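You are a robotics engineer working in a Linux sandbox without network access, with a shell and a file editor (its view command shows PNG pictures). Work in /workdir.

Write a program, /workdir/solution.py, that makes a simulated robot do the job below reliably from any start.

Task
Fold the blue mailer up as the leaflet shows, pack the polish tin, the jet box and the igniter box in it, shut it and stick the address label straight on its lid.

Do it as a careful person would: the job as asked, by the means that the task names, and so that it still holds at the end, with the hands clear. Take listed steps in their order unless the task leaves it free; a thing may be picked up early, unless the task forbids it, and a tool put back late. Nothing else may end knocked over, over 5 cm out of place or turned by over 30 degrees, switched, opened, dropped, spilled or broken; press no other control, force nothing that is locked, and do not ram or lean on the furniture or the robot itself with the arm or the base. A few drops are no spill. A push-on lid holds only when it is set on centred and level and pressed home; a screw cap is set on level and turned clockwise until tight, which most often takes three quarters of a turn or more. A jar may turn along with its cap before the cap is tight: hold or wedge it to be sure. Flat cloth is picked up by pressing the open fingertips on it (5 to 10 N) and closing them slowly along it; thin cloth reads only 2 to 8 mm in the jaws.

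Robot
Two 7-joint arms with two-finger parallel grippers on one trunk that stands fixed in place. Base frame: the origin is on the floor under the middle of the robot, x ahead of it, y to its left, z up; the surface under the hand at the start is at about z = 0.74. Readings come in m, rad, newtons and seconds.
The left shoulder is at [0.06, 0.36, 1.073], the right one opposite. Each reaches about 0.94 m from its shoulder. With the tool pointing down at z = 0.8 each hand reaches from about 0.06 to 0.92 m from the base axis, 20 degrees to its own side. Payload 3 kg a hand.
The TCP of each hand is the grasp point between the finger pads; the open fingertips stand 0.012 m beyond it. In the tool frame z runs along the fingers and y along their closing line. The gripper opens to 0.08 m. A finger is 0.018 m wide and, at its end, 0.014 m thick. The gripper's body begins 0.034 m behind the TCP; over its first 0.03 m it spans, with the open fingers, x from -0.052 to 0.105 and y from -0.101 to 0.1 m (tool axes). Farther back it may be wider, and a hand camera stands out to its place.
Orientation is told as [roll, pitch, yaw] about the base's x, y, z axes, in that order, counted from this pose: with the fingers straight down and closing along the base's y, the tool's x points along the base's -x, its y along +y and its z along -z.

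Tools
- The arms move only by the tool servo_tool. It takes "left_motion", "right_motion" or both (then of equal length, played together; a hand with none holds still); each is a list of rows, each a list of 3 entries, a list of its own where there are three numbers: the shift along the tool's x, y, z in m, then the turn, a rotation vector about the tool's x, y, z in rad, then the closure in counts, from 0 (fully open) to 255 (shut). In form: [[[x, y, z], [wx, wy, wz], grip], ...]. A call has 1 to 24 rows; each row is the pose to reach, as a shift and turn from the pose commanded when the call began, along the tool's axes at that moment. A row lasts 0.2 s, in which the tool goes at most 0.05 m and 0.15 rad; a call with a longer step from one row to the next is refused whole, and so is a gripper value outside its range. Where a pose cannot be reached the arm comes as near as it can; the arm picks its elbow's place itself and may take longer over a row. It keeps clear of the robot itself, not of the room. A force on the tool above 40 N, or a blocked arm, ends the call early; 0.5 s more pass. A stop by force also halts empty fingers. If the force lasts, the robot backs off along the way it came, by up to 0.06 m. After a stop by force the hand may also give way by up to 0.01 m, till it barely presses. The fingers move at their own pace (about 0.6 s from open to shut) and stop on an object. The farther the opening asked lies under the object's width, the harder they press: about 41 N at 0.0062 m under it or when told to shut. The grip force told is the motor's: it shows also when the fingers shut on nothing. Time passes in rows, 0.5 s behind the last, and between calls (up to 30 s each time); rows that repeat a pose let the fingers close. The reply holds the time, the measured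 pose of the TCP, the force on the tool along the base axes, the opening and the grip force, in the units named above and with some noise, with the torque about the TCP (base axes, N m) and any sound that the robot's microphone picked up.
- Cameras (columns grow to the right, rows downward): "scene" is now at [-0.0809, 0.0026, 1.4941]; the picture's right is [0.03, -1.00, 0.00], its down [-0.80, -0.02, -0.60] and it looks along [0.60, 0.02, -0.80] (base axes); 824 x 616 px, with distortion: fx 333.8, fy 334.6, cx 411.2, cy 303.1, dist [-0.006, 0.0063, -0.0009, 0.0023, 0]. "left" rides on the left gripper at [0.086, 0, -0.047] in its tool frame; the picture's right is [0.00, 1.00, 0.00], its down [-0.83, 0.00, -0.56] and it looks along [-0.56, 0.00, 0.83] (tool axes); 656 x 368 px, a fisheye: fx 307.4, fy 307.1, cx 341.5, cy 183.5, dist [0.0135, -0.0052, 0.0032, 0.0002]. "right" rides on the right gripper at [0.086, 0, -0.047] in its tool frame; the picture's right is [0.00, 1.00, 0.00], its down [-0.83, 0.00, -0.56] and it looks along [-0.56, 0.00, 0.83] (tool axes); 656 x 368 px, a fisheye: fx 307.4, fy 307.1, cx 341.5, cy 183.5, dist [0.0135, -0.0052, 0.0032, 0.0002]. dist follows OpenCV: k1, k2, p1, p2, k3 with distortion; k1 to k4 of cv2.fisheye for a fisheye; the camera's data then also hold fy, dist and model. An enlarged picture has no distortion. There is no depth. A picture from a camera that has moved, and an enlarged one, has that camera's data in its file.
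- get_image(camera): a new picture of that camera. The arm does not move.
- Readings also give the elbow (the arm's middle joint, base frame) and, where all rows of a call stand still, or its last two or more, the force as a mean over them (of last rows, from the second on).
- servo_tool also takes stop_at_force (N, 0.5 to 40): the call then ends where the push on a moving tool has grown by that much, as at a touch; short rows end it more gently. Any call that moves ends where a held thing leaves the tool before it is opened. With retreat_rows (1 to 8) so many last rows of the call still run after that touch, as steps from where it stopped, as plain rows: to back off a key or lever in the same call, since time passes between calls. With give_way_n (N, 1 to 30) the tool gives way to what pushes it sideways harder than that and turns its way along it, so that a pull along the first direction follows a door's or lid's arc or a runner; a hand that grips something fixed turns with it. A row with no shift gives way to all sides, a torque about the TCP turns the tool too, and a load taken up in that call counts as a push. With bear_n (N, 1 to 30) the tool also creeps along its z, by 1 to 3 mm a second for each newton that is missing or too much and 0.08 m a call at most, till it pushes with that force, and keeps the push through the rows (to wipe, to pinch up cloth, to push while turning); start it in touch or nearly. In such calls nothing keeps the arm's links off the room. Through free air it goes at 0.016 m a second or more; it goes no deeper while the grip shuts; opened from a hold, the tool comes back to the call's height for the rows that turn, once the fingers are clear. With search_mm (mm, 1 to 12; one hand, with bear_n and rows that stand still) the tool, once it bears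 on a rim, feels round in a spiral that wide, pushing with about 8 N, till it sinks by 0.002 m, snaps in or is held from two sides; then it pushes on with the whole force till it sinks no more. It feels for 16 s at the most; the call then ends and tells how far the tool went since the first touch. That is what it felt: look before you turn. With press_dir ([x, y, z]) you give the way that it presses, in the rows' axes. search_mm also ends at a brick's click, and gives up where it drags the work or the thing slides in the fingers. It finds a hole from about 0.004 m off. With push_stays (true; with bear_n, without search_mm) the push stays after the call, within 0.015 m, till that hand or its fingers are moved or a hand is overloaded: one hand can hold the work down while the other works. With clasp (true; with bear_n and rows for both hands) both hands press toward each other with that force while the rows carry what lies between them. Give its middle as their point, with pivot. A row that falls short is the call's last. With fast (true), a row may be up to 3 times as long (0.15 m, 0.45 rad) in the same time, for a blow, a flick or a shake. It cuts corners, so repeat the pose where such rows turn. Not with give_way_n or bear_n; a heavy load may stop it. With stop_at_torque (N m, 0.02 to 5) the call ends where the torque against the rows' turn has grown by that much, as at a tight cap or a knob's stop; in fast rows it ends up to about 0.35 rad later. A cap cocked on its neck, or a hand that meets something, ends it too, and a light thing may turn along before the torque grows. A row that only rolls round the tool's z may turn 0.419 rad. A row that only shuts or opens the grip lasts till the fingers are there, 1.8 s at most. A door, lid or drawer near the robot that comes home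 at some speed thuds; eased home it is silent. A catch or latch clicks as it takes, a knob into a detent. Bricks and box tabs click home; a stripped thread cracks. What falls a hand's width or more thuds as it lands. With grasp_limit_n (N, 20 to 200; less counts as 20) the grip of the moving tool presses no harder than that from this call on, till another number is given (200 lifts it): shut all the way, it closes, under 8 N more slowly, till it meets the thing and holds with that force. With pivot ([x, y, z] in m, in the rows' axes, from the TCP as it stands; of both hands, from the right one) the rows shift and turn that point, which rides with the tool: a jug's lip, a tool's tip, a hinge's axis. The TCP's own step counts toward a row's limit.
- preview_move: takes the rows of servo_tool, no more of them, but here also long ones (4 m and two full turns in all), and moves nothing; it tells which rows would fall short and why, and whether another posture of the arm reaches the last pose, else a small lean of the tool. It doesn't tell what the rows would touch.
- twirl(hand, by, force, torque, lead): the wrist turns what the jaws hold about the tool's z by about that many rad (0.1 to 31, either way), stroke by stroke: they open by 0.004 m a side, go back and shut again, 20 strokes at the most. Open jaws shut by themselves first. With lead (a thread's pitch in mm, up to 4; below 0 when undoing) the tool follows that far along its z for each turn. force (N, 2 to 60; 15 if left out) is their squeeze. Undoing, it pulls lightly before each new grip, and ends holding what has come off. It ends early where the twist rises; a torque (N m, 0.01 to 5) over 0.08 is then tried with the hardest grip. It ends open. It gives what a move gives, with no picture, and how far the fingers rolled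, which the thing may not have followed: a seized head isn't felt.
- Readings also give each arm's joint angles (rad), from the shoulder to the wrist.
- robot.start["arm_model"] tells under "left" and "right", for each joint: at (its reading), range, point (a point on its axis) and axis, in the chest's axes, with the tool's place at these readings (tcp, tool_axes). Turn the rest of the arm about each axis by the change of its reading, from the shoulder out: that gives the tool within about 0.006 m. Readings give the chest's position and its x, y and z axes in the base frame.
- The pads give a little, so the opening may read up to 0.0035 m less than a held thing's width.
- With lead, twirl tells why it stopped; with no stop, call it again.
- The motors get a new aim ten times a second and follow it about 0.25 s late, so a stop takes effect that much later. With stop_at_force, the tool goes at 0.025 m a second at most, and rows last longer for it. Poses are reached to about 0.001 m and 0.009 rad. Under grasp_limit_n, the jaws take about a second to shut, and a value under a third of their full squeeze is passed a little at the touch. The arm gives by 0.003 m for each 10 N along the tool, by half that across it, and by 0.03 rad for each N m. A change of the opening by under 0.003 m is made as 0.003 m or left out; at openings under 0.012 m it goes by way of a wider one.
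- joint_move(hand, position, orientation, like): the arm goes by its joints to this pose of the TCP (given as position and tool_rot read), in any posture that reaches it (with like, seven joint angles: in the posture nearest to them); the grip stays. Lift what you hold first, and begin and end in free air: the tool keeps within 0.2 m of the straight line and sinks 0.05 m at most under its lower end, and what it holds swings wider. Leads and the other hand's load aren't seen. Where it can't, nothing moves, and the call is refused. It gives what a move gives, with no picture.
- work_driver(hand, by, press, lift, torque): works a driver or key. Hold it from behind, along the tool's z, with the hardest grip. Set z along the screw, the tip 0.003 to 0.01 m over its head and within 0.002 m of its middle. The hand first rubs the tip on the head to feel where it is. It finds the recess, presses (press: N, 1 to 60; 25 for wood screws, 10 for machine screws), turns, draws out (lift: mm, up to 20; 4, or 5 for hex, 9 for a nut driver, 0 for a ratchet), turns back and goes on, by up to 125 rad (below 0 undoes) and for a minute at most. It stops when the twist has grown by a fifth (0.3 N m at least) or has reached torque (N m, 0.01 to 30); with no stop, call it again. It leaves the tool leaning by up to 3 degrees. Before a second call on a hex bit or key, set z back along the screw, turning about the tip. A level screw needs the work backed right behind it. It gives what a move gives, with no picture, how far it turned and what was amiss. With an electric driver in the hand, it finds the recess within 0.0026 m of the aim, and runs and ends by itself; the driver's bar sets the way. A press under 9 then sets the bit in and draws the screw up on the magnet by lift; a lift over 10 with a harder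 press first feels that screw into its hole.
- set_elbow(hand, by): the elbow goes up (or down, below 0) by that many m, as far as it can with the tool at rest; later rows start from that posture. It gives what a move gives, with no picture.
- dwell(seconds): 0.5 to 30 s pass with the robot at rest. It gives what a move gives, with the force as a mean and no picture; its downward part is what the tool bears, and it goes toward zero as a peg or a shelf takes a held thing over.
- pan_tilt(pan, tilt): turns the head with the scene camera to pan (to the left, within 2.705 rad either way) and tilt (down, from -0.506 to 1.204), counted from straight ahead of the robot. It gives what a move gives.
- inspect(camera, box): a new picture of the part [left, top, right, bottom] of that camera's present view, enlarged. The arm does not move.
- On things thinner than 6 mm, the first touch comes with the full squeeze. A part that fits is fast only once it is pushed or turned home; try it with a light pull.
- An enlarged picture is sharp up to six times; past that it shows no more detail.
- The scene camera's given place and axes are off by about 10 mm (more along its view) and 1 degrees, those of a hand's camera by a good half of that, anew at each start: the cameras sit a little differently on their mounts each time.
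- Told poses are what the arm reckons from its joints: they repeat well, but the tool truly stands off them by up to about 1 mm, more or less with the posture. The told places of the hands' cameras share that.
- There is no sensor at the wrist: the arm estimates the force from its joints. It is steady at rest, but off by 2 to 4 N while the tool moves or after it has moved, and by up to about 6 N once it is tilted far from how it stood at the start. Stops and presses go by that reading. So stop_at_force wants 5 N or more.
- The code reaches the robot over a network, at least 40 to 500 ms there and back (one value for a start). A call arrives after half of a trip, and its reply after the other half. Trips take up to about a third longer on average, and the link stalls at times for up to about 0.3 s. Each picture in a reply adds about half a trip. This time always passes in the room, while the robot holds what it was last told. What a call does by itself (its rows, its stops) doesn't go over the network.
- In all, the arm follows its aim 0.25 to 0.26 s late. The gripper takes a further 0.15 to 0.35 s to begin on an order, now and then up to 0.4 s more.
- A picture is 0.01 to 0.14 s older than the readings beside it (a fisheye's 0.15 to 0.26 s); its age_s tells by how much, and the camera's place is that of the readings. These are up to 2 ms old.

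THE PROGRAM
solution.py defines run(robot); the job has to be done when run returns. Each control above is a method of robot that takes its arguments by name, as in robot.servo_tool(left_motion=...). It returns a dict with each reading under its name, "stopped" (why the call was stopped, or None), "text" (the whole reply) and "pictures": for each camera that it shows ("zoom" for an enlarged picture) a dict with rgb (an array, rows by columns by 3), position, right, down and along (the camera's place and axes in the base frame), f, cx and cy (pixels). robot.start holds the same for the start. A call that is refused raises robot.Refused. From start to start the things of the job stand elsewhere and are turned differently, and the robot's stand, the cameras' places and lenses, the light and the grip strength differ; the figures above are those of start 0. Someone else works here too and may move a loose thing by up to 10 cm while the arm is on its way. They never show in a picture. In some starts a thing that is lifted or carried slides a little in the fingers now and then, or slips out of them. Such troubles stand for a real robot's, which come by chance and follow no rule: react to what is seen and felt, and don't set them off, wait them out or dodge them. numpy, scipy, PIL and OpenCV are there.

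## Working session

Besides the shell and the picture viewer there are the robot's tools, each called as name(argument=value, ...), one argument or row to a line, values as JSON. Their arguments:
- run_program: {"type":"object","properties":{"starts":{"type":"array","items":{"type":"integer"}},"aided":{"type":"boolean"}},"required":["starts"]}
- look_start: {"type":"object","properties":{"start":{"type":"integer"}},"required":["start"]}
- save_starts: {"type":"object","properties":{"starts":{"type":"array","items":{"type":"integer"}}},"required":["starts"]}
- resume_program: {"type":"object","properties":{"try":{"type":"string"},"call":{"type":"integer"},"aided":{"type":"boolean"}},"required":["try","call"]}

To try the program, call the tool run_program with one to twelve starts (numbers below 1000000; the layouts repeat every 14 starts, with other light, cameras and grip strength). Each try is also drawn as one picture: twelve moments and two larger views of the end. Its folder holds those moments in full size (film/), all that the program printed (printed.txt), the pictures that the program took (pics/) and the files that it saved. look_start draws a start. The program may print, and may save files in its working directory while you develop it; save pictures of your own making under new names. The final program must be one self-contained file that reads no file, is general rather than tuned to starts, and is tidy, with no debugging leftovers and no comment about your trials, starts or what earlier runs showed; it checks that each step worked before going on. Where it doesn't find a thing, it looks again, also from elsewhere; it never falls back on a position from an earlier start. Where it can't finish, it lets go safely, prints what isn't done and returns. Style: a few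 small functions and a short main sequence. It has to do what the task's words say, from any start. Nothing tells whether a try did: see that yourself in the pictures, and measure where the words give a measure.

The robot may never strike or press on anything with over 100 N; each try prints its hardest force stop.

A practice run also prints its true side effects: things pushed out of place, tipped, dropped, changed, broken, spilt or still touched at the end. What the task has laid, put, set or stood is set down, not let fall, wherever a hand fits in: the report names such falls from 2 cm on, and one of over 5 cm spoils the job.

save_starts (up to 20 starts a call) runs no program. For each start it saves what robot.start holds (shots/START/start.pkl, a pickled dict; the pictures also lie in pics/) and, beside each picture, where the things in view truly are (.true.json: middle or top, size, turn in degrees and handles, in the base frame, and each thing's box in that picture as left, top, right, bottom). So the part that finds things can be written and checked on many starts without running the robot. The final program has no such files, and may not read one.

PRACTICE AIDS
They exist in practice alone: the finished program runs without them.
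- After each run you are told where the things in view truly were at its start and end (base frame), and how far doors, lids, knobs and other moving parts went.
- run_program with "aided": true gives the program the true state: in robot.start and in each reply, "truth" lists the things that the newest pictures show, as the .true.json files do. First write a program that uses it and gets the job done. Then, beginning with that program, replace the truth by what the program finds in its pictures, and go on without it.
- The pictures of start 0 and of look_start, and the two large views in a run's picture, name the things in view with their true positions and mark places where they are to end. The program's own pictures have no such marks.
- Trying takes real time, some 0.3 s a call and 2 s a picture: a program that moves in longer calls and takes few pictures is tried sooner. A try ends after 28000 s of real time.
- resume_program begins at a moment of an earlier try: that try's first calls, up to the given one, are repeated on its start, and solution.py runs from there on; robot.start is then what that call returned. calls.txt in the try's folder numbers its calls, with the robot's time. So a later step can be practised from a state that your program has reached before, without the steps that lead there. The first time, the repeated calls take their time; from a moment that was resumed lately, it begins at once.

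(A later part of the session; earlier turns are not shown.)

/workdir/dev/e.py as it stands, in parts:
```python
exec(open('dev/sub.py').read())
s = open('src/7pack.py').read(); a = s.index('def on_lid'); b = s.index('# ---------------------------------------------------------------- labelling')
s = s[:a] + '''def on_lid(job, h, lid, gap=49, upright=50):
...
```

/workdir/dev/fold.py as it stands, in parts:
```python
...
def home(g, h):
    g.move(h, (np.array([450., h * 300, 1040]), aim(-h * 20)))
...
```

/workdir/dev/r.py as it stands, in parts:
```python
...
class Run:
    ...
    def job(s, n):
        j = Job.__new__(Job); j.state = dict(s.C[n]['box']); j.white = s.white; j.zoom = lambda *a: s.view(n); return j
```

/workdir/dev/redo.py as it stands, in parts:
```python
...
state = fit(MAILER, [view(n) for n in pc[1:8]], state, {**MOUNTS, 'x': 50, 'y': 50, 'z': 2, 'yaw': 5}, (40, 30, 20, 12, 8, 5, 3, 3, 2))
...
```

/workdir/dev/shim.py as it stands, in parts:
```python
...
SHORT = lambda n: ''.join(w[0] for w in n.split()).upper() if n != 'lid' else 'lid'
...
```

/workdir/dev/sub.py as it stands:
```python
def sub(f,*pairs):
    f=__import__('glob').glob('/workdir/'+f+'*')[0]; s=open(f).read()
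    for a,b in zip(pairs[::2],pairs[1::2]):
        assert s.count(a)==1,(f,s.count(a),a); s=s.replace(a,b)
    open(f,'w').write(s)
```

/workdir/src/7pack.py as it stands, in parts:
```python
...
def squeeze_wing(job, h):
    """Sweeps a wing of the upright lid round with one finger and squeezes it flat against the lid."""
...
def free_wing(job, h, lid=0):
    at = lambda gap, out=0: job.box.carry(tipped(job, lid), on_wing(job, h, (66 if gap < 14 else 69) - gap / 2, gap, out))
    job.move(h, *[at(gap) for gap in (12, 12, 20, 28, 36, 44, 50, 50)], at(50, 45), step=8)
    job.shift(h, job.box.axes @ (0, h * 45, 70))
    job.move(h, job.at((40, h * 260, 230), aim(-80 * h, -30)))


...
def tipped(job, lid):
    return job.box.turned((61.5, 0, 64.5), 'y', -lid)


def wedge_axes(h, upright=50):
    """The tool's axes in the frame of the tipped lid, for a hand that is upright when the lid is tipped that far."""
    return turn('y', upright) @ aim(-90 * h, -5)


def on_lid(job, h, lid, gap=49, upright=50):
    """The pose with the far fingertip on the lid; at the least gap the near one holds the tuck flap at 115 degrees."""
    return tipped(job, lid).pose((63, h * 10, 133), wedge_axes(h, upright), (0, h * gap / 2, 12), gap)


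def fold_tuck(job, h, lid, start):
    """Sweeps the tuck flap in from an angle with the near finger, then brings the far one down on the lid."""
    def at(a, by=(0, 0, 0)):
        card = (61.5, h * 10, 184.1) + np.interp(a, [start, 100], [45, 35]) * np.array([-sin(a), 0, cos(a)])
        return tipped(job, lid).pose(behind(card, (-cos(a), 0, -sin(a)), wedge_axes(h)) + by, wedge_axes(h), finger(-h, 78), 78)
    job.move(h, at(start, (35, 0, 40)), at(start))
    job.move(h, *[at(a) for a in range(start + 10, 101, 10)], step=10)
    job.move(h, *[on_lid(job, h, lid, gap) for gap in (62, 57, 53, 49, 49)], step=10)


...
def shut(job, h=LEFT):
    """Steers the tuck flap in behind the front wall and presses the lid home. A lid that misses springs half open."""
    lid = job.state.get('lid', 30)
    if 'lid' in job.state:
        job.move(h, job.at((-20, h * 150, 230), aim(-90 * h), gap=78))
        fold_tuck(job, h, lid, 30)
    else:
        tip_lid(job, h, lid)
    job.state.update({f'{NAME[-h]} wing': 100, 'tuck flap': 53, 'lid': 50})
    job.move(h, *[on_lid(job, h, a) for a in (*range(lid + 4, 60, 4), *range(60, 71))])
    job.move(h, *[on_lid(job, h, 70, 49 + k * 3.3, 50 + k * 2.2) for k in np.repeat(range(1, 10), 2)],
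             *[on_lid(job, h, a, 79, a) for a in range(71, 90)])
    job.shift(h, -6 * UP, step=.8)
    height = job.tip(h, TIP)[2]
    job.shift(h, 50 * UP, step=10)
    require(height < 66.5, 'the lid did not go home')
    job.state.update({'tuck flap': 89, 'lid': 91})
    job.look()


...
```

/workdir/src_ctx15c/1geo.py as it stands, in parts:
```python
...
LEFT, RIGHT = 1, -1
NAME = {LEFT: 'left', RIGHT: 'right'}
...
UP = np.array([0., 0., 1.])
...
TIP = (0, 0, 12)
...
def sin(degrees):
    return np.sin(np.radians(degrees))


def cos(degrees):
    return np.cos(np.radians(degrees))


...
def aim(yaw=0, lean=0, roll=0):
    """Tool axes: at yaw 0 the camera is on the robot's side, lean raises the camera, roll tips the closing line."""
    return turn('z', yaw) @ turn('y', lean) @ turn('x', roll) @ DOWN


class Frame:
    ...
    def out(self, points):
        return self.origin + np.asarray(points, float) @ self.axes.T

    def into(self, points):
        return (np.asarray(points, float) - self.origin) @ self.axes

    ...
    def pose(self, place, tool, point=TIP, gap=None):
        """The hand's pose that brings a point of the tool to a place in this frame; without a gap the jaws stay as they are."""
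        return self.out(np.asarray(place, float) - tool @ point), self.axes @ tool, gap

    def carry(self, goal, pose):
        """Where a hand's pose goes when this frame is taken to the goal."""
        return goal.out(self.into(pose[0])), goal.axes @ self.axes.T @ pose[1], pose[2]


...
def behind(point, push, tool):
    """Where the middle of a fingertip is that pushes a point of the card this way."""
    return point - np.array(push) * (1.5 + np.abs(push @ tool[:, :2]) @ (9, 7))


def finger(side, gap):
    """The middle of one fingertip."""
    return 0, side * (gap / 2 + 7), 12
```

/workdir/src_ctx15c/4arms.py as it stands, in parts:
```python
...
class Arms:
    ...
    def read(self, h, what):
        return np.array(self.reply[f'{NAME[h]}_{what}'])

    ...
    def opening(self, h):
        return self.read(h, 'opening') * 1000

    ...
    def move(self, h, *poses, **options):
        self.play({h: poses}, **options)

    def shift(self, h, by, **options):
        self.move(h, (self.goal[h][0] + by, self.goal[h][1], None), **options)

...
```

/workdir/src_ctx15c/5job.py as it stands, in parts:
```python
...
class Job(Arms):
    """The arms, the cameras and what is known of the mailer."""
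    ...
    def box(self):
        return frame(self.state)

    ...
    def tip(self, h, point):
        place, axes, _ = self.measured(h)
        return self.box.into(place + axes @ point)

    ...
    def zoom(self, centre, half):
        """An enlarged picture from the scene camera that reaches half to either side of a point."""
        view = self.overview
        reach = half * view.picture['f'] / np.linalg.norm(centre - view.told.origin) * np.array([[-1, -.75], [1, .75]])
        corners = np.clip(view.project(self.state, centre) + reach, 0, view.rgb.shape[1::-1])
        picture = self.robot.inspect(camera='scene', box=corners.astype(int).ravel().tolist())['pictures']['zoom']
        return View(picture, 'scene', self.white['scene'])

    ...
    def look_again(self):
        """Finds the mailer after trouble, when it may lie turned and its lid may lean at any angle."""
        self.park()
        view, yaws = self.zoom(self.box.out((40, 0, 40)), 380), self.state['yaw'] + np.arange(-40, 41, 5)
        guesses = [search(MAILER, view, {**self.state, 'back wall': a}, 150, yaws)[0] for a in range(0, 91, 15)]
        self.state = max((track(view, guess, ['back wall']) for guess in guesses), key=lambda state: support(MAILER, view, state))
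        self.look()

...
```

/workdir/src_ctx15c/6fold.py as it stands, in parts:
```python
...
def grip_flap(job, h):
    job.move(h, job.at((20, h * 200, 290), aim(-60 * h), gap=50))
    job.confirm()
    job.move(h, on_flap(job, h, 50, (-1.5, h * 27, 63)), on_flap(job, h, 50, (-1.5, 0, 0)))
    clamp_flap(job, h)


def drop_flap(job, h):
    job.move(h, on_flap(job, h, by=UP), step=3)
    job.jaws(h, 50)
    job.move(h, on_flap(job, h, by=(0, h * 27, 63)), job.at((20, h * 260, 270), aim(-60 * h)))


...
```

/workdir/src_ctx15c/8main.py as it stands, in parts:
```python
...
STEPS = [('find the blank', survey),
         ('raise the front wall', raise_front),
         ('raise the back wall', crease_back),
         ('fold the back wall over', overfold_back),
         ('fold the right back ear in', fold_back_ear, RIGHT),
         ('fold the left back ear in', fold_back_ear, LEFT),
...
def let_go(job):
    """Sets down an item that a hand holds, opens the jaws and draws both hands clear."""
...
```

View /workdir/runs/139_start80/film.png

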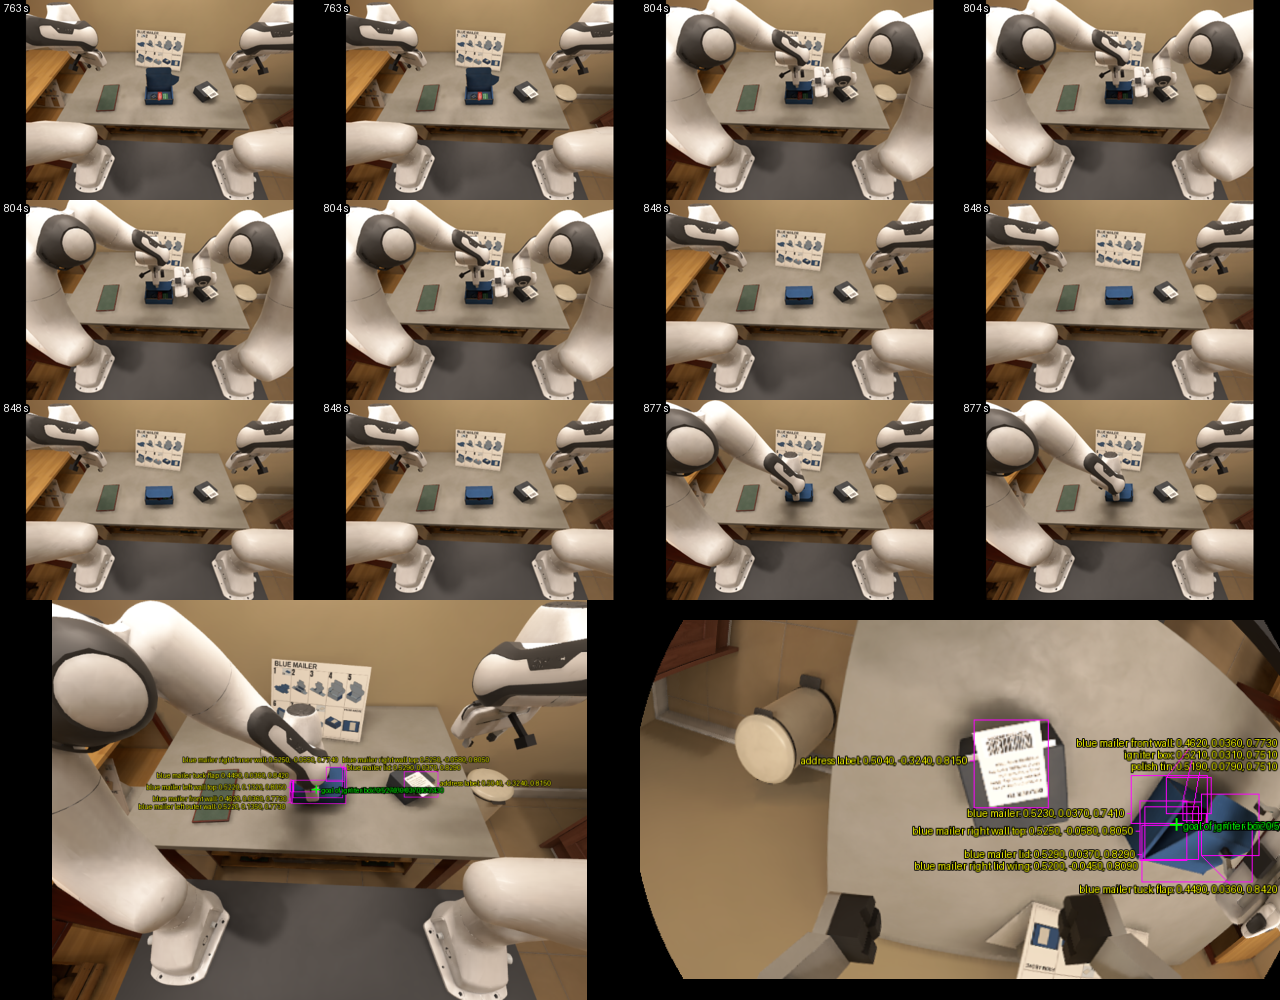

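```bash
cd /workdir; ls runs | tail -8; ls runs/139_start80 runs/139_start80/pics runs/139_start80/film
```

```text
136_start80
136_start81
136_start82
136_start83
136_start84
137_start80
138_start80
139_start80
runs/139_start80:
calls.txt
film
film.png
log.pkl
pics
printed.txt
solution.py

runs/139_start80/film:
00_763s.png
01_763s.png
02_804s.png
03_804s.png
04_804s.png
05_804s.png
06_848s.png
07_848s.png
08_848s.png
09_848s.png
10_877s.png
11_877s.png

runs/139_start80/pics:
416_zoom.json
416_zoom.png
418_zoom.json
418_zoom.png
428_zoom.json
428_zoom.png
431_zoom.json
431_zoom.png
433_zoom.json
433_zoom.png
437_zoom.json
437_zoom.png
443_zoom.json
443_zoom.png
```

```bash
cd /workdir; cat src/1geo.py src/4arms.py src/5job.py; ls src
```

```text
"""Folds the blue mailer, packs it, shuts it and labels it.

Lengths are in mm and angles in degrees. A thing's own frame has u ahead, v to the left and z up; a hand is also the sign
of its side. The hinges of the mailer are named as its panels, and count from 0 in the flat blank.
"""
import contextlib
import itertools
import re
from collections import namedtuple

import cv2
import numpy as np
from scipy.optimize import minimize
from scipy.spatial.transform import Rotation

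LEFT, RIGHT = 1, -1
NAME = {LEFT: 'left', RIGHT: 'right'}
DOWN = np.diag([-1., 1., -1.])
UP = np.array([0., 0., 1.])
TABLE = 740
TIP = (0, 0, 12)
LENS = (86, 0, -47)
SIGHT = (-.56, 0, .83)
POSTURE = [0, -.47, 0, 2.58, 0, 1.04, 0]


class Trouble(Exception):
    """A step did not work."""


def require(condition, trouble):
    if not condition:
        raise Trouble(trouble)


# ---------------------------------------------------------------- geometry

def sin(degrees):
    return np.sin(np.radians(degrees))


def cos(degrees):
    return np.cos(np.radians(degrees))


def turn(axis, degrees):
    c, s, i = cos(degrees), sin(degrees), 'xyz'.index(axis)
    return np.roll([[1, 0, 0], [0, c, -s], [0, s, c]], (i, i), (0, 1))


def aim(yaw=0, lean=0, roll=0):
    """Tool axes: at yaw 0 the camera is on the robot's side, lean raises the camera, roll tips the closing line."""
    return turn('z', yaw) @ turn('y', lean) @ turn('x', roll) @ DOWN


class Frame:
    def __init__(self, origin, axes):
        self.origin, self.axes = np.array(origin, float), axes

    def out(self, points):
        return self.origin + np.asarray(points, float) @ self.axes.T

    def into(self, points):
        return (np.asarray(points, float) - self.origin) @ self.axes

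    def turned(self, about, axis, degrees):
        axes = self.axes @ turn(axis, degrees)
        return Frame(self.out(about) - axes @ about, axes)

    def pose(self, place, tool, point=TIP, gap=None):
        """The hand's pose that brings a point of the tool to a place in this frame; without a gap the jaws stay as they are."""
        return self.out(np.asarray(place, float) - tool @ point), self.axes @ tool, gap

    def carry(self, goal, pose):
        """Where a hand's pose goes when this frame is taken to the goal."""
        return goal.out(self.into(pose[0])), goal.axes @ self.axes.T @ pose[1], pose[2]


def frame(state):
    axes = turn('z', state['yaw']) @ turn('y', state.get('pitch', 0)) @ turn('x', state.get('roll', 0))
    return Frame([state[k] for k in 'xyz'], axes)


def swing(hinge, out, radius, angle):
    """The point of a panel at a radius from its level hinge; out is the way that the panel points when it lies flat."""
    return np.array([*(np.array(hinge) + np.array(out) * radius * cos(angle)), radius * sin(angle)])


def lowest(tool, gap=0):
    """The point of the fingertips that meets a level surface first."""
    dip = np.sign(np.round(tool[2, :2], 2))
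    return np.array([-9 * dip[0], -(gap / 2 + 14) * dip[1], 12])


def behind(point, push, tool):
    """Where the middle of a fingertip is that pushes a point of the card this way."""
    return point - np.array(push) * (1.5 + np.abs(push @ tool[:, :2]) @ (9, 7))


def finger(side, gap):
    """The middle of one fingertip."""
    return 0, side * (gap / 2 + 7), 12




# ---------------------------------------------------------------- moving

class Arms:
    """Takes the hands through poses (position, tool axes, gap or None) in the base frame."""

    def __init__(self, robot):
        self.robot, self.reply = robot, robot.start
        self.gap, self.clicked = {h: 80 for h in NAME}, set()
        self.goal = {h: self.measured(h) for h in NAME}

    def read(self, h, what):
        return np.array(self.reply[f'{NAME[h]}_{what}'])

    def measured(self, h):
        return self.read(h, 'position') * 1000, Rotation.from_euler('xyz', self.read(h, 'tool_rot')).as_matrix() @ DOWN, None

    def opening(self, h):
        return self.read(h, 'opening') * 1000

    def fill_in(self, paths, step):
        """The paths with so many poses between that none lies more than a step or 8 degrees from the one before."""
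        dense = {h: [] for h in paths}
        for legs in zip(*[zip([self.goal[h], *path], path) for h, path in paths.items()]):
            spins = [Rotation.from_matrix(a[1].T @ b[1]).as_rotvec() for a, b in legs]
            lengths = [np.linalg.norm(b[0] - a[0]) / step for a, b in legs] + [np.linalg.norm(spin) / .14 for spin in spins]
            count = max(int(np.ceil(max(lengths) - 1e-3)), 1)
            for h, (a, b), spin in zip(paths, legs, spins):
                self.gap[h] = self.gap[h] if b[2] is None else b[2]
                dense[h] += [(a[0] + (b[0] - a[0]) * k, a[1] @ Rotation.from_rotvec(spin * k).as_matrix(), self.gap[h])
                             for k in np.arange(1, count + 1) / count]
        return dense

    def rows(self, h, poses):
        start, axes, _ = self.goal[h]
        return [[((p - start) @ axes / 1000).tolist(), Rotation.from_matrix(axes.T @ tool).as_rotvec().tolist(),
                 255 - 255 * float(gap) / 80] for p, tool, gap in poses]

    def send(self, paths, options):
        """One call of the servo; gives the number of rows that are done with."""
        self.reply = self.robot.servo_tool(**{f'{NAME[h]}_motion': self.rows(h, path) for h, path in paths.items()}, **options)
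        if 'click' in self.reply['text']:
            self.clicked.update(paths)
        stop = self.reply['stopped']
        if stop:
            self.goal = {h: self.measured(h) for h in NAME}
            if 'left the tool' in stop:
                return max(int(re.search(r'row (\d+)', stop)[1]) - 1, 1)
            require('as was asked' in stop, stop)
            return 10 ** 6
        for h, path in paths.items():
            here, there = self.measured(h), path[-1]
            short = np.linalg.norm(here[0] - there[0]) > 17 or Rotation.from_matrix(here[1].T @ there[1]).magnitude() > .07
            self.goal[h] = here if short or 'bear_n' in options else (*there[:2], None)
            require(not short, f'the {NAME[h]} hand fell short')
        return 24

    def play(self, paths, step=40, **options):
        while all(paths.values()):
            paths = self.fill_in(paths, step)
            done = self.send({h: path[:24] for h, path in paths.items()}, options)
            paths = {h: path[done:] for h, path in paths.items()}

    def move(self, h, *poses, **options):
        self.play({h: poses}, **options)

    def shift(self, h, by, **options):
        self.move(h, (self.goal[h][0] + by, self.goal[h][1], None), **options)

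    def jaws(self, h, gap):
        self.move(h, (*self.goal[h][:2], gap))

    def holds(self, h, width):
        return abs(self.opening(h) - width) < 1.2 + width / 12

    def grip(self, h, width, what):
        self.jaws(h, 0)
        require(self.holds(h, width), f'the {what} is not in the jaws')

    def press(self, h, force):
        """Presses down with a force that stays till the hand is moved."""
        self.move(h, *[self.goal[h]] * 8, bear_n=force, press_dir=(-self.goal[h][1][2]).tolist(), push_stays=True)

    def let_off(self, h, by=(0, 0, 20)):
        self.shift(h, by)
        self.goal[h] = self.measured(h)

    def park(self, *hands):
        """Takes hands, or both, out of the scene camera's sight of the table, and their elbows back up."""
        self.play({h: [(np.array([450, h * 390, TABLE + 320]), aim(-h * 20), None)] for h in hands or NAME})
        for h in hands or NAME:
            if abs(self.read(h, 'joint angles')[0]) > .3:
                self.reply = self.robot.joint_move(hand=NAME[h], position=self.read(h, 'position').tolist(),
                                                   orientation=self.read(h, 'tool_rot').tolist(), like=POSTURE)
                self.goal[h] = self.measured(h)


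# ---------------------------------------------------------------- keeping track

class Job(Arms):
    """The arms, the cameras and what is known of the mailer."""

    def __init__(self, robot):
        super().__init__(robot)
        self.white, self.state, self.overview, self.clutter, self.loose = {}, {}, None, None, list(THINGS)

    @property
    def box(self):
        return frame(self.state)

    def at(self, *pose, **more):
        return self.box.pose(*pose, **more)

    def tip(self, h, point):
        place, axes, _ = self.measured(h)
        return self.box.into(place + axes @ point)

    def picture(self, camera):
        picture = self.robot.get_image(camera=camera)['pictures'][camera]
        if camera not in self.white:
            self.white[camera] = table_colour(View(picture, camera))
        return View(picture, camera, self.white[camera])

    def zoom(self, centre, half):
        """An enlarged picture from the scene camera that reaches half to either side of a point."""
        view = self.overview
        reach = half * view.picture['f'] / np.linalg.norm(centre - view.told.origin) * np.array([[-1, -.75], [1, .75]])
        corners = np.clip(view.project(self.state, centre) + reach, 0, view.rgb.shape[1::-1])
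        picture = self.robot.inspect(camera='scene', box=corners.astype(int).ravel().tolist())['pictures']['zoom']
        return View(picture, 'scene', self.white['scene'])

    def look(self, hinges={}, doubtful=None):
        """Parks the hands and finds the mailer anew, with the angles of hinges that are to be near the given ones."""
        self.park()
        view = self.zoom(self.box.out((40, 0, 40)), 310)
        state, score = search(MAILER, view, {**self.state, **hinges}, 120, self.state['yaw'] + np.arange(-12, 13, 3))
        require(score > .3, 'the mailer is not in sight')
        self.state = track(view, state, hinges, doubtful)

    def look_again(self):
        """Finds the mailer after trouble, when it may lie turned and its lid may lean at any angle."""
        self.park()
        view, yaws = self.zoom(self.box.out((40, 0, 40)), 380), self.state['yaw'] + np.arange(-40, 41, 5)
        guesses = [search(MAILER, view, {**self.state, 'back wall': a}, 150, yaws)[0] for a in range(0, 91, 15)]
        self.state = max((track(view, guess, ['back wall']) for guess in guesses), key=lambda state: support(MAILER, view, state))
        self.look()

    def confirm(self):
        """Makes sure, just before touching it, that nobody has moved the mailer."""
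        seen, _ = search(MAILER, self.zoom(self.box.out((40, 0, 40)), 380), self.state, 120, [self.state['yaw']])
        require(np.linalg.norm(frame(seen).origin - self.box.origin) < 12, 'the mailer was moved')

    def placed(self, x, y, z, yaw=0):
        """The state of another thing, seen by the same cameras."""
        return {**{key: self.state[key] for key in MOUNTS}, 'x': x, 'y': y, 'z': z, 'yaw': yaw}


def track(view, state, hinges, doubtful=None):
    """Fits the mailer's place and these hinges to a view; a doubtful one is also tried at all smaller angles."""
    def agreement(angle):
        offsets = match(MAILER, view, {**state, doubtful: angle}, 3)[3]
        return np.where(np.isfinite(offsets), 1, -1).sum() - .15 * abs(angle - state[doubtful])
    state = fit(MAILER, [view], state, {'x': 10, 'y': 10, 'yaw': 3})
    if doubtful:
        state[doubtful] = max(np.arange(state[doubtful] + 12, -30, -2), key=agreement)
    return fit(MAILER, [view], state, {'x': 10, 'y': 10, 'yaw': 3, **{name: 8 for name in hinges}})


def view_from_above(job, h, spot, yaw, height):
    tool = aim(-h * yaw, 15)
    sight = tool @ SIGHT
    job.move(h, *[job.at((*spot, 0) + sight / sight[2] * height, tool, LENS, 80)] * 2)
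    return job.picture(NAME[h])


def find_blank(job):
    """Searches the table for the flat blank, turning the head if need be."""
    job.park()
    for pan in (None, 0, .5, -.5):
        if pan is not None:
            job.robot.pan_tilt(pan=pan, tilt=.9)
        job.overview = job.picture('scene')
        job.state, score = search(MAILER, job.overview, dict(x=500, y=0, z=TABLE, yaw=0), 400, range(-45, 46, 3))
        if score > .35:
            return
    raise Trouble('the blank is not in sight')


def survey(job):
    """Views the blank with all three cameras, which gives its place and how each camera sits on its mount."""
    find_blank(job)
    views = [job.zoom(job.box.out((60, 0, 0)), 310)]
    for h in NAME:
        for v, yaw, height in ((190, 15, 340), (0, 15, 280), (50, 135, 340)):
            views.append(view_from_above(job, h, (70, h * v), yaw, height))
        job.park(h)
    job.state = fit(MAILER, views, job.state, {**MOUNTS, 'x': 50, 'y': 50, 'z': 2, 'yaw': 5}, (40, 30, 20, 12, 8, 5, 3, 3, 2))
    require(all(support(MAILER, view, job.state) > .5 for view in views), 'the views of the blank do not agree')
    job.clutter = clutter(job, job.zoom(job.box.out((60, 0, 0)), 560))


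def clutter(job, view):
    """The edges of all else on the table, and of the table itself, as points."""
    points, eye = ground(job.box.origin, 520, 4), view.eye(job.state).origin
    steep = cv2.morphologyEx(view.colours(view.project(job.state, points)), cv2.MORPH_GRADIENT, np.ones((3, 3))).max(-1) > .2
    card = np.isfinite(MAILER.depth(job.state, eye, points.reshape(-1, 3))).reshape(steep.shape)
    return points[steep & (cv2.dilate(card.astype(np.uint8), np.ones((7, 7))) == 0)]


def clearest(job, room, berth=0):
    """The place nearest to the best reach of both arms at which the mailer has this room, and the items a berth."""
    view = job.zoom(job.box.out((60, 0, 0)), 560)
    found = {name: spot(job, name, view) for name in job.loose}
    rings = [outline(name, state, by) for name, state in found.items() if state for by in ({0, berth} if name in ITEMS else {6})]
    points = np.vstack([job.clutter, *rings])

    def cost(place):
        u, v, _ = Frame((*place[:2], 0), turn('z', place[2])).into(points).T
        inside = np.max([np.min([u - near, far - u, v - right, left - v], 0) for near, far, right, left in room], 0)
        return inside.clip(0).sum() + np.sum(((place - (490, 0, 2)) / (4, 10, 1.2)) ** 2)
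    steps = np.vstack([np.zeros(3), np.diag([25, 25, 4])])
    starts = [(x, job.state['y'] + y, 0) for x in (job.state['x'], 490) for y in (-60, 0, 60)]
    results = [minimize(cost, start, method='Nelder-Mead', options={'initial_simplex': start + steps}) for start in starts]
    return dict(zip(('x', 'y', 'yaw'), min(results, key=lambda result: result.fun).x))


def spot(job, name, view, near=None):
    """Searches a view for a thing: close to a place, or else on the side of the hand that takes it. An item may lie aslant."""
    thing = THINGS[name]
    x, y, radius = (560, 270, 300) if name in ITEMS else (660, -230, 400)
    start = frame(near).origin if near else (x, y, job.state['z'] + thing.height)
    for shape, pitch in itertools.product(thing.shapes, (0, 28, -28) if name in ITEMS else [0]):
        yaws = range(-90, 90, 9) if pitch or thing.length > thing.width else [0]
        state, score = search(shape, view, {**job.placed(*start), 'pitch': pitch}, 130 if near else radius, yaws)
        if score > thing.score - abs(pitch) / 400:
            return {**state, 'shape': shape}
    return None


def outline(name, state, berth=0):
    """Points around a thing's top."""
    length, width = THINGS[name][1:3]
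    ring = np.array([(cos(a), sin(a), 0) for a in range(0, 360, 8)])
    return frame(state).out(ring / (np.abs(ring).max(1)[:, None] if length > width else 1) * (length + berth, width + berth, 0))
1geo.py
2see.py
3things.py
4arms.py
5job.py
6fold.py
7pack.py
8main.py
```

```bash
cd /workdir; python3 - <<'EOF'
exec(open('dev/sub.py').read())
s=open('src/7pack.py').read()
a=s.index('def fold_tuck'); b=s.index("    job.state.update({f'{NAME[-h]} wing': 100")
new='''def fold_tuck(job, h, lid=30):
    """One hand folds the second wing and tips the lid by it; the other sweeps the tuck flap in and wedges it with the lid."""
    def at(a, by=(0, 0, 0)):
        card = (61.5, h * 10, 184.1) + np.interp(a, [-10, 100], [45, 35]) * np.array([-sin(a), 0, cos(a)])
        return tipped(job, lid).pose(behind(card, (-cos(a), 0, -sin(a)), wedge_axes(h)) + by, wedge_axes(h), finger(-h, 78), 78)
    grip_flap(job, h)
    squeeze_wing(job, -h)
    drop_flap(job, h)
    held = job.goal[-h]
    job.move(-h, *[job.box.carry(tipped(job, a), held) for a in range(5, lid + 1, 5)], step=10)
    job.move(h, at(-10, (35, 0, 40)), at(-10))
    job.move(h, *[at(a) for a in range(0, 101, 10)], step=10)
    job.move(h, *[on_lid(job, h, lid, gap) for gap in (62, 57, 53, 49, 49)], step=10)
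    free_wing(job, -h, lid)
    job.move(h, *[on_lid(job, h, a) for a in range(lid + 4, 60, 4)])


def refold_tuck(job, h):
    """Wedges the tuck flap of a half open lid anew, against the spring of the lid."""
    job.move(h, job.at((-20, h * 150, 230), aim(-90 * h), gap=79), on_lid(job, h, 30, 79, 60))
    job.move(h, *[on_lid(job, h, a, 79, 66) for a in range(40, 69, 4)], step=8)
    job.move(h, *[on_lid(job, h, *way) for way in ((68, 71, 60), (66, 63, 54), (61, 59, 52), (56, 55, 51), (56, 49, 50))], step=1.5)


def shut(job, h=LEFT):
    """Steers the tuck flap in behind the front wall and presses the lid home. A lid that misses springs half open."""
    (refold_tuck if 'lid' in job.state else fold_tuck)(job, h)
'''
s=s[:a]+new+s[b:]
s=s.replace("job.move(h, *[on_lid(job, h, a) for a in (*range(lid + 4, 60, 4), *range(60, 71))])","job.move(h, *[on_lid(job, h, a) for a in range(59, 71)])")
open('src/7pack.py','w').write(s)
EOF
cat > dev/x2.py <<'EOF'
def pr(job, tag):
    T = {}
    for at in ((-60, 0, 60),): job.zoom(job.box.out(at), 160); T.update(job.robot.truth)
    m = T.get('blue mailer')
    print('  ', tag, job.robot.n, m and '%s y%.1f t%s' % (job.box.into(np.array(m['centre']) * 1000).round(), m['yaw'] + 90 - job.state['yaw'], m['tilt']), *['%s=%.1f' % (SHORT(n), T[n]['now']) for n in ('lid', 'tuck flap', 'back wall', 'front wall', 'left wing', 'right wing') if n in T],
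          job.tip(LEFT, TIP).round(1), (job.read(LEFT, 'force') @ job.box.axes).round(), job.opening(LEFT).round(1))
def refold_tuck(job, h):
    job.move(h, job.at((-20, h * 150, 230), aim(-90 * h), gap=79), on_lid(job, h, 30, 79, 60)); pr(job, 'over')
    job.move(h, *[on_lid(job, h, a, 79, 66) for a in range(40, 69, 4)], step=8); pr(job, 'down')
    for way in ((68, 71, 60), (66, 63, 54), (61, 59, 52), (56, 55, 51), (56, 49, 50)):
        job.move(h, on_lid(job, h, *way), step=1.5); pr(job, way)
def again(job, h=LEFT):
    job.gap[h] = 79; job.shift(h, 50 * UP, step=10)
    job.state.update({'right wing': 100, 'tuck flap': 53, 'lid': 50}); let_go(job); job.look_again(); shut(job); pr(job, 'end')
STEPS[16] = ('l', again)
EOF
./build resume=136_start80:16 upto=16 extra=dev/x2.py; cat dev/redo.py
```

```text
resume 136_start80 call 360
"""redo.py RUN look_call step : makes a log.pkl for a final-build run, so that ./build resume=RUN:step works (steps >= 15)"""
import sys; exec(open('/workdir/dev/r.py').read())
d = sorted(glob.glob('/workdir/runs/' + sys.argv[1] + '*'))[-1]; call, step = int(sys.argv[2]), int(sys.argv[3])
calls = [l.split() for l in open(d + '/calls.txt')]; pc = [int(c[0]) for c in calls if c[0].isdigit() and c[-1] in ('inspect', 'get_image')]
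fs = dict(zip(pc, sorted(glob.glob(d + '/pics/*.png'), key=lambda f: int(os.path.basename(f).split('_')[0]))[-len(pc):])); white = {}
def view(n):
    f = fs[n]; p = json.load(open(f[:-3] + 'json')); p['rgb'] = cv2.imread(f)[..., ::-1]; cam = f.split('_')[-1][:-4].replace('zoom', 'scene')
    if cam not in white: white[cam] = table_colour(View(p, cam))
    return View(p, cam, white[cam])
over = view(pc[0]); state, _ = search(MAILER, over, dict(x=500, y=0, z=TABLE, yaw=0), 400, range(-45, 46, 3))
state = fit(MAILER, [view(n) for n in pc[1:8]], state, {**MOUNTS, 'x': 50, 'y': 50, 'z': 2, 'yaw': 5}, (40, 30, 20, 12, 8, 5, 3, 3, 2))
state.update({'front wall': 89, 'back wall': 90, 'x': 495, 'y': 20, 'yaw': 2, **{f'{s} {n}': 90 for s in NAME.values() for n in ('wall', 'wall top', 'inner wall', 'front ear', 'back ear')}})
if step > 15: state['left wing'] = 97
v = view(call); state = track(v, search(MAILER, v, state, 120, state['yaw'] + np.arange(-12, 13, 3))[0], {}); state = track(v, state, {})
print({k: round(float(x), 2) for k, x in state.items() if k in ('x', 'y', 'z', 'yaw') or k[0] == 'scene'})
pickle.dump(dict(calls=[], looks=[], steps=[dict(step=step, call=call, state=state, white=white, gap={1: 50, -1: 50}, loose=['label'], clutter=np.zeros((1, 3)), overview={k: x for k, x in over.picture.items() if k != 'rgb'})]), open(d + '/log.pkl', 'wb'))
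```

resume_program(
  try="136_start80",
  call=360,
  aided=true,
)

```text
start 80: the program ran to its end; ended at 886 s after 33 calls; force stops 0; side effects: kit box lid is still touched; picture: runs/140_start80/film.png
truly, at the start (base frame, m): blue mailer middle [0.418, 0.077, 0.741], turned -91.0 degrees; polish tin middle [0.56, 0.431, 0.757], turned -85.0 degrees; blue mailer inside top [0.422, 0.077, 0.743], turned -91.0 degrees; jet box middle [0.376, 0.385, 0.757], turned -150.0 degrees; igniter box middle [0.48, 0.424, 0.757], turned -89.0 degrees; address label middle [0.504, -0.324, 0.815], turned -58.0 degrees; blue mailer right lid wing middle [0.602, -0.035, 0.741], turned to 0.0 degrees (shut 90.0, open 0.0); blue mailer lid middle [0.602, 0.075, 0.741], turned to -0.0 degrees (shut 90.0, open 0.0); blue mailer tuck flap middle [0.69, 0.074, 0.741], turned to -0.0 degrees (shut 90.0, open 0.0); blue mailer right back ear middle [0.508, -0.046, 0.741], turned to 0.0 degrees (shut 90.0, open 0.0); blue mailer back wall middle [0.511, 0.076, 0.741], turned to -0.0 degrees (shut 90.0, open 0.0); spares board middle [0.488, 0.425, 0.744], turned -85.0 degrees; blue mailer left inner wall middle [0.419, 0.276, 0.741], turned to 0.0 degrees (shut 90.0, open 0.0); mailer leaflet middle [0.928, 0.056, 0.873], turned -99.0 degrees; blue mailer left lid wing middle [0.604, 0.186, 0.741], turned to 0.0 degrees (shut 90.0, open 0.0); blue mailer left wall top middle [0.419, 0.242, 0.741], turned to 0.0 degrees (shut 90.0, open 0.0)
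truly, at the end (base frame, m): blue mailer middle [0.52, 0.037, 0.741], turned -89.0 degrees; polish tin middle [0.513, 0.08, 0.751], turned -54.0 degrees; igniter box middle [0.516, 0.031, 0.751], turned 1.0 degrees; address label middle [0.504, -0.324, 0.815], turned -58.0 degrees; blue mailer tuck flap middle [0.446, 0.036, 0.842], turned to 49.9 degrees (shut 90.0, open 0.0); blue mailer lid middle [0.526, 0.037, 0.829], turned to 64.3 degrees (shut 90.0, open 0.0); blue mailer front wall middle [0.459, 0.036, 0.773], turned to 91.0 degrees (shut 90.0, open 0.0); blue mailer left lid wing middle [0.514, 0.121, 0.809], turned to 96.3 degrees (shut 90.0, open 0.0); blue mailer left wall top middle [0.519, 0.132, 0.805], turned to 87.7 degrees (shut 90.0, open 0.0); blue mailer right lid wing middle [0.517, -0.045, 0.809], turned to 103.0 degrees (shut 90.0, open 0.0); blue mailer left front ear middle [0.485, 0.131, 0.771], turned to 89.6 degrees (shut 90.0, open 0.0); blue mailer right wall top middle [0.522, -0.058, 0.805], turned to 87.6 degrees (shut 90.0, open 0.0); blue mailer left inner wall middle [0.519, 0.128, 0.774], turned to 91.6 degrees (shut 90.0, open 0.0); blue mailer left outer wall middle [0.518, 0.135, 0.773], turned to 89.6 degrees (shut 90.0, open 0.0); blue mailer right inner wall middle [0.522, -0.054, 0.774], turned to 91.7 degrees (shut 90.0, open 0.0); blue mailer right outer wall middle [0.522, -0.062, 0.773], turned to 89.6 degrees (shut 90.0, open 0.0)
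truly, parts that move: blue mailer right lid wing turns from 90 (shut) to 0 (open) degrees: 0 at the start, 0 to 103.2 on the way, 103 at the end; blue mailer lid turns from 90 (shut) to 0 (open) degrees: -0 at the start, -0 to 87 on the way, 64.3 at the end; blue mailer tuck flap turns from 90 (shut) to 0 (open) degrees: -0 at the start, -0 to 71.8 on the way, 49.9 at the end; blue mailer right back ear turns from 90 (shut) to 0 (open) degrees: 0 at the start, 0 to 0 on the way, 0 at the end; blue mailer back wall turns from 90 (shut) to 0 (open) degrees: -0 at the start, -0 to 91.2 on the way, 91.2 at the end; blue mailer left inner wall turns from 90 (shut) to 0 (open) degrees: 0 at the start, 0 to 91.6 on the way, 91.6 at the end; blue mailer left lid wing turns from 90 (shut) to 0 (open) degrees: 0 at the start, 0 to 96.4 on the way, 96.3 at the end; blue mailer left wall top turns from 90 (shut) to 0 (open) degrees: 0 at the start, 0 to 87.9 on the way, 87.7 at the end
 #16@360 (496 37 3) TF=53/61;   over 375 [-1. -0.  0.] y-0.2 t0 lid=49.6 TF=60.7 BW=91.0 FW=90.0 LW=96.4 RW=103.2 [ -5.6   9.9 141.5] [0. 0. 2.] 78.5
   down 377 [-1. -0.  0.] y-0.2 t0 lid=67.1 TF=62.1 BW=91.1 FW=90.0 LW=96.4 RW=103.2 [-40.7  10.2  88.4] [ 1. -1.  2.] 78.5
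   (68, 71, 60) 379 [ 2. -0.  0.] y-0.2 t0 lid=70.3 TF=69.1 BW=91.2 FW=90.0 LW=96.3 RW=103.1 [-37.3  10.7  84.2] [0. 0. 1.] 70.6
   (66, 63, 54) 381 [10. -1.  0.] y-1.2 t0 lid=70.3 TF=71.6 BW=91.1 FW=90.0 LW=96.3 RW=103.1 [-31.4  10.8  85.5] [1. 1. 1.] 62.7
   (61, 59, 52) 383 [15. -1.  0.] y-1.2 t0 lid=66.8 TF=70.0 BW=91.0 FW=90.0 LW=96.3 RW=103.1 [-27.1  10.6  92.3] [1. 0. 0.] 58.7
   (56, 55, 51) 385 [19. -1.  0.] y-2.2 t0 lid=63.7 TF=69.3 BW=90.9 FW=90.0 LW=96.3 RW=103.1 [-21.9  10.6  99.1] [0. 1. 0.] 55.0
   (56, 49, 50) 387 [23. -1.  0.] y-2.2 t0 lid=64.7 TF=71.6 BW=90.9 FW=90.0 LW=96.3 RW=103.0 [-18.8   9.9  98.9] [-0.  0.  1.] 49.1
Trouble: the lid did not go home
  at  ERR -23.6 0.2 z0.8 y2.2 lid=50/64
Not done: l, stick the label on
```

```bash
cd /workdir; cp runs/136_start80/log.pkl dev/log360.pkl; python3 dev/redo.py 136_start80 337 16; cp runs/136_start80/log.pkl dev/log337.pkl
cat > dev/x3.py <<'EOF'
def pr(job, tag):
    T = {}
    for at in ((-60, 0, 60),): job.zoom(job.box.out(at), 160); T.update(job.robot.truth)
    m = T.get('blue mailer')
    print('  ', tag, job.robot.n, m and '%s y%.1f t%s' % (job.box.into(np.array(m['centre']) * 1000).round(), m['yaw'] + 90 - job.state['yaw'], m['tilt']), *['%s=%.1f' % (SHORT(n), T[n]['now']) for n in ('lid', 'tuck flap', 'front wall') if n in T],
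          job.tip(LEFT, TIP).round(1), (job.read(LEFT, 'force') @ job.box.axes).round(), job.opening(LEFT).round(1))
_mv = Job.move
def mv(job, h, *p, **o):
    _mv(job, h, *p, **o)
    if getattr(job, 'probe', 0): pr(job, NAME[h])
Job.move = mv
_df = drop_flap
def drop_flap(job, h): _df(job, h); job.probe = 1
EOF
./build resume=136_start80:16 upto=16 extra=dev/x3.py; grep -n "def grip_flap" -A16 src/6fold.py; grep -n "tuck flap" src/2see.py src/3things.py
```

```text
{'x': 495.75, 'y': 37.74, 'z': 740.78, 'yaw': 2.97, ('scene', 0): 3.54, ('scene', 1): -8.04, ('scene', 2): 6.86, ('scene', 3): -0.49, ('scene', 4): -0.81, ('scene', 5): 0.12}
resume 136_start80 call 337
208:def grip_flap(job, h):
209-    job.move(h, job.at((20, h * 200, 290), aim(-60 * h), gap=50))
210-    job.confirm()
211-    job.move(h, on_flap(job, h, 50, (-1.5, h * 27, 63)), on_flap(job, h, 50, (-1.5, 0, 0)))
212-    clamp_flap(job, h)
213-
214-
215-def drop_flap(job, h):
216-    job.move(h, on_flap(job, h, by=UP), step=3)
217-    job.jaws(h, 50)
218-    job.move(h, on_flap(job, h, by=(0, h * 27, 63)), job.at((20, h * 260, 270), aim(-60 * h)))
219-
220-
221-def lift_side(job, h, tilt=13):
222-    """Tilts the mailer with the hand at the tuck flap, gets a finger under the side flap and swings that upright."""
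223-    box, held = job.box, job.goal[-h]
224-    tilted = lambda a: box.turned((0, -h * 98, 0), 'x', h * a)
src/3things.py:21:              'tuck flap': ('lid', (119.6, 0), 0, flap, range(7))}
```

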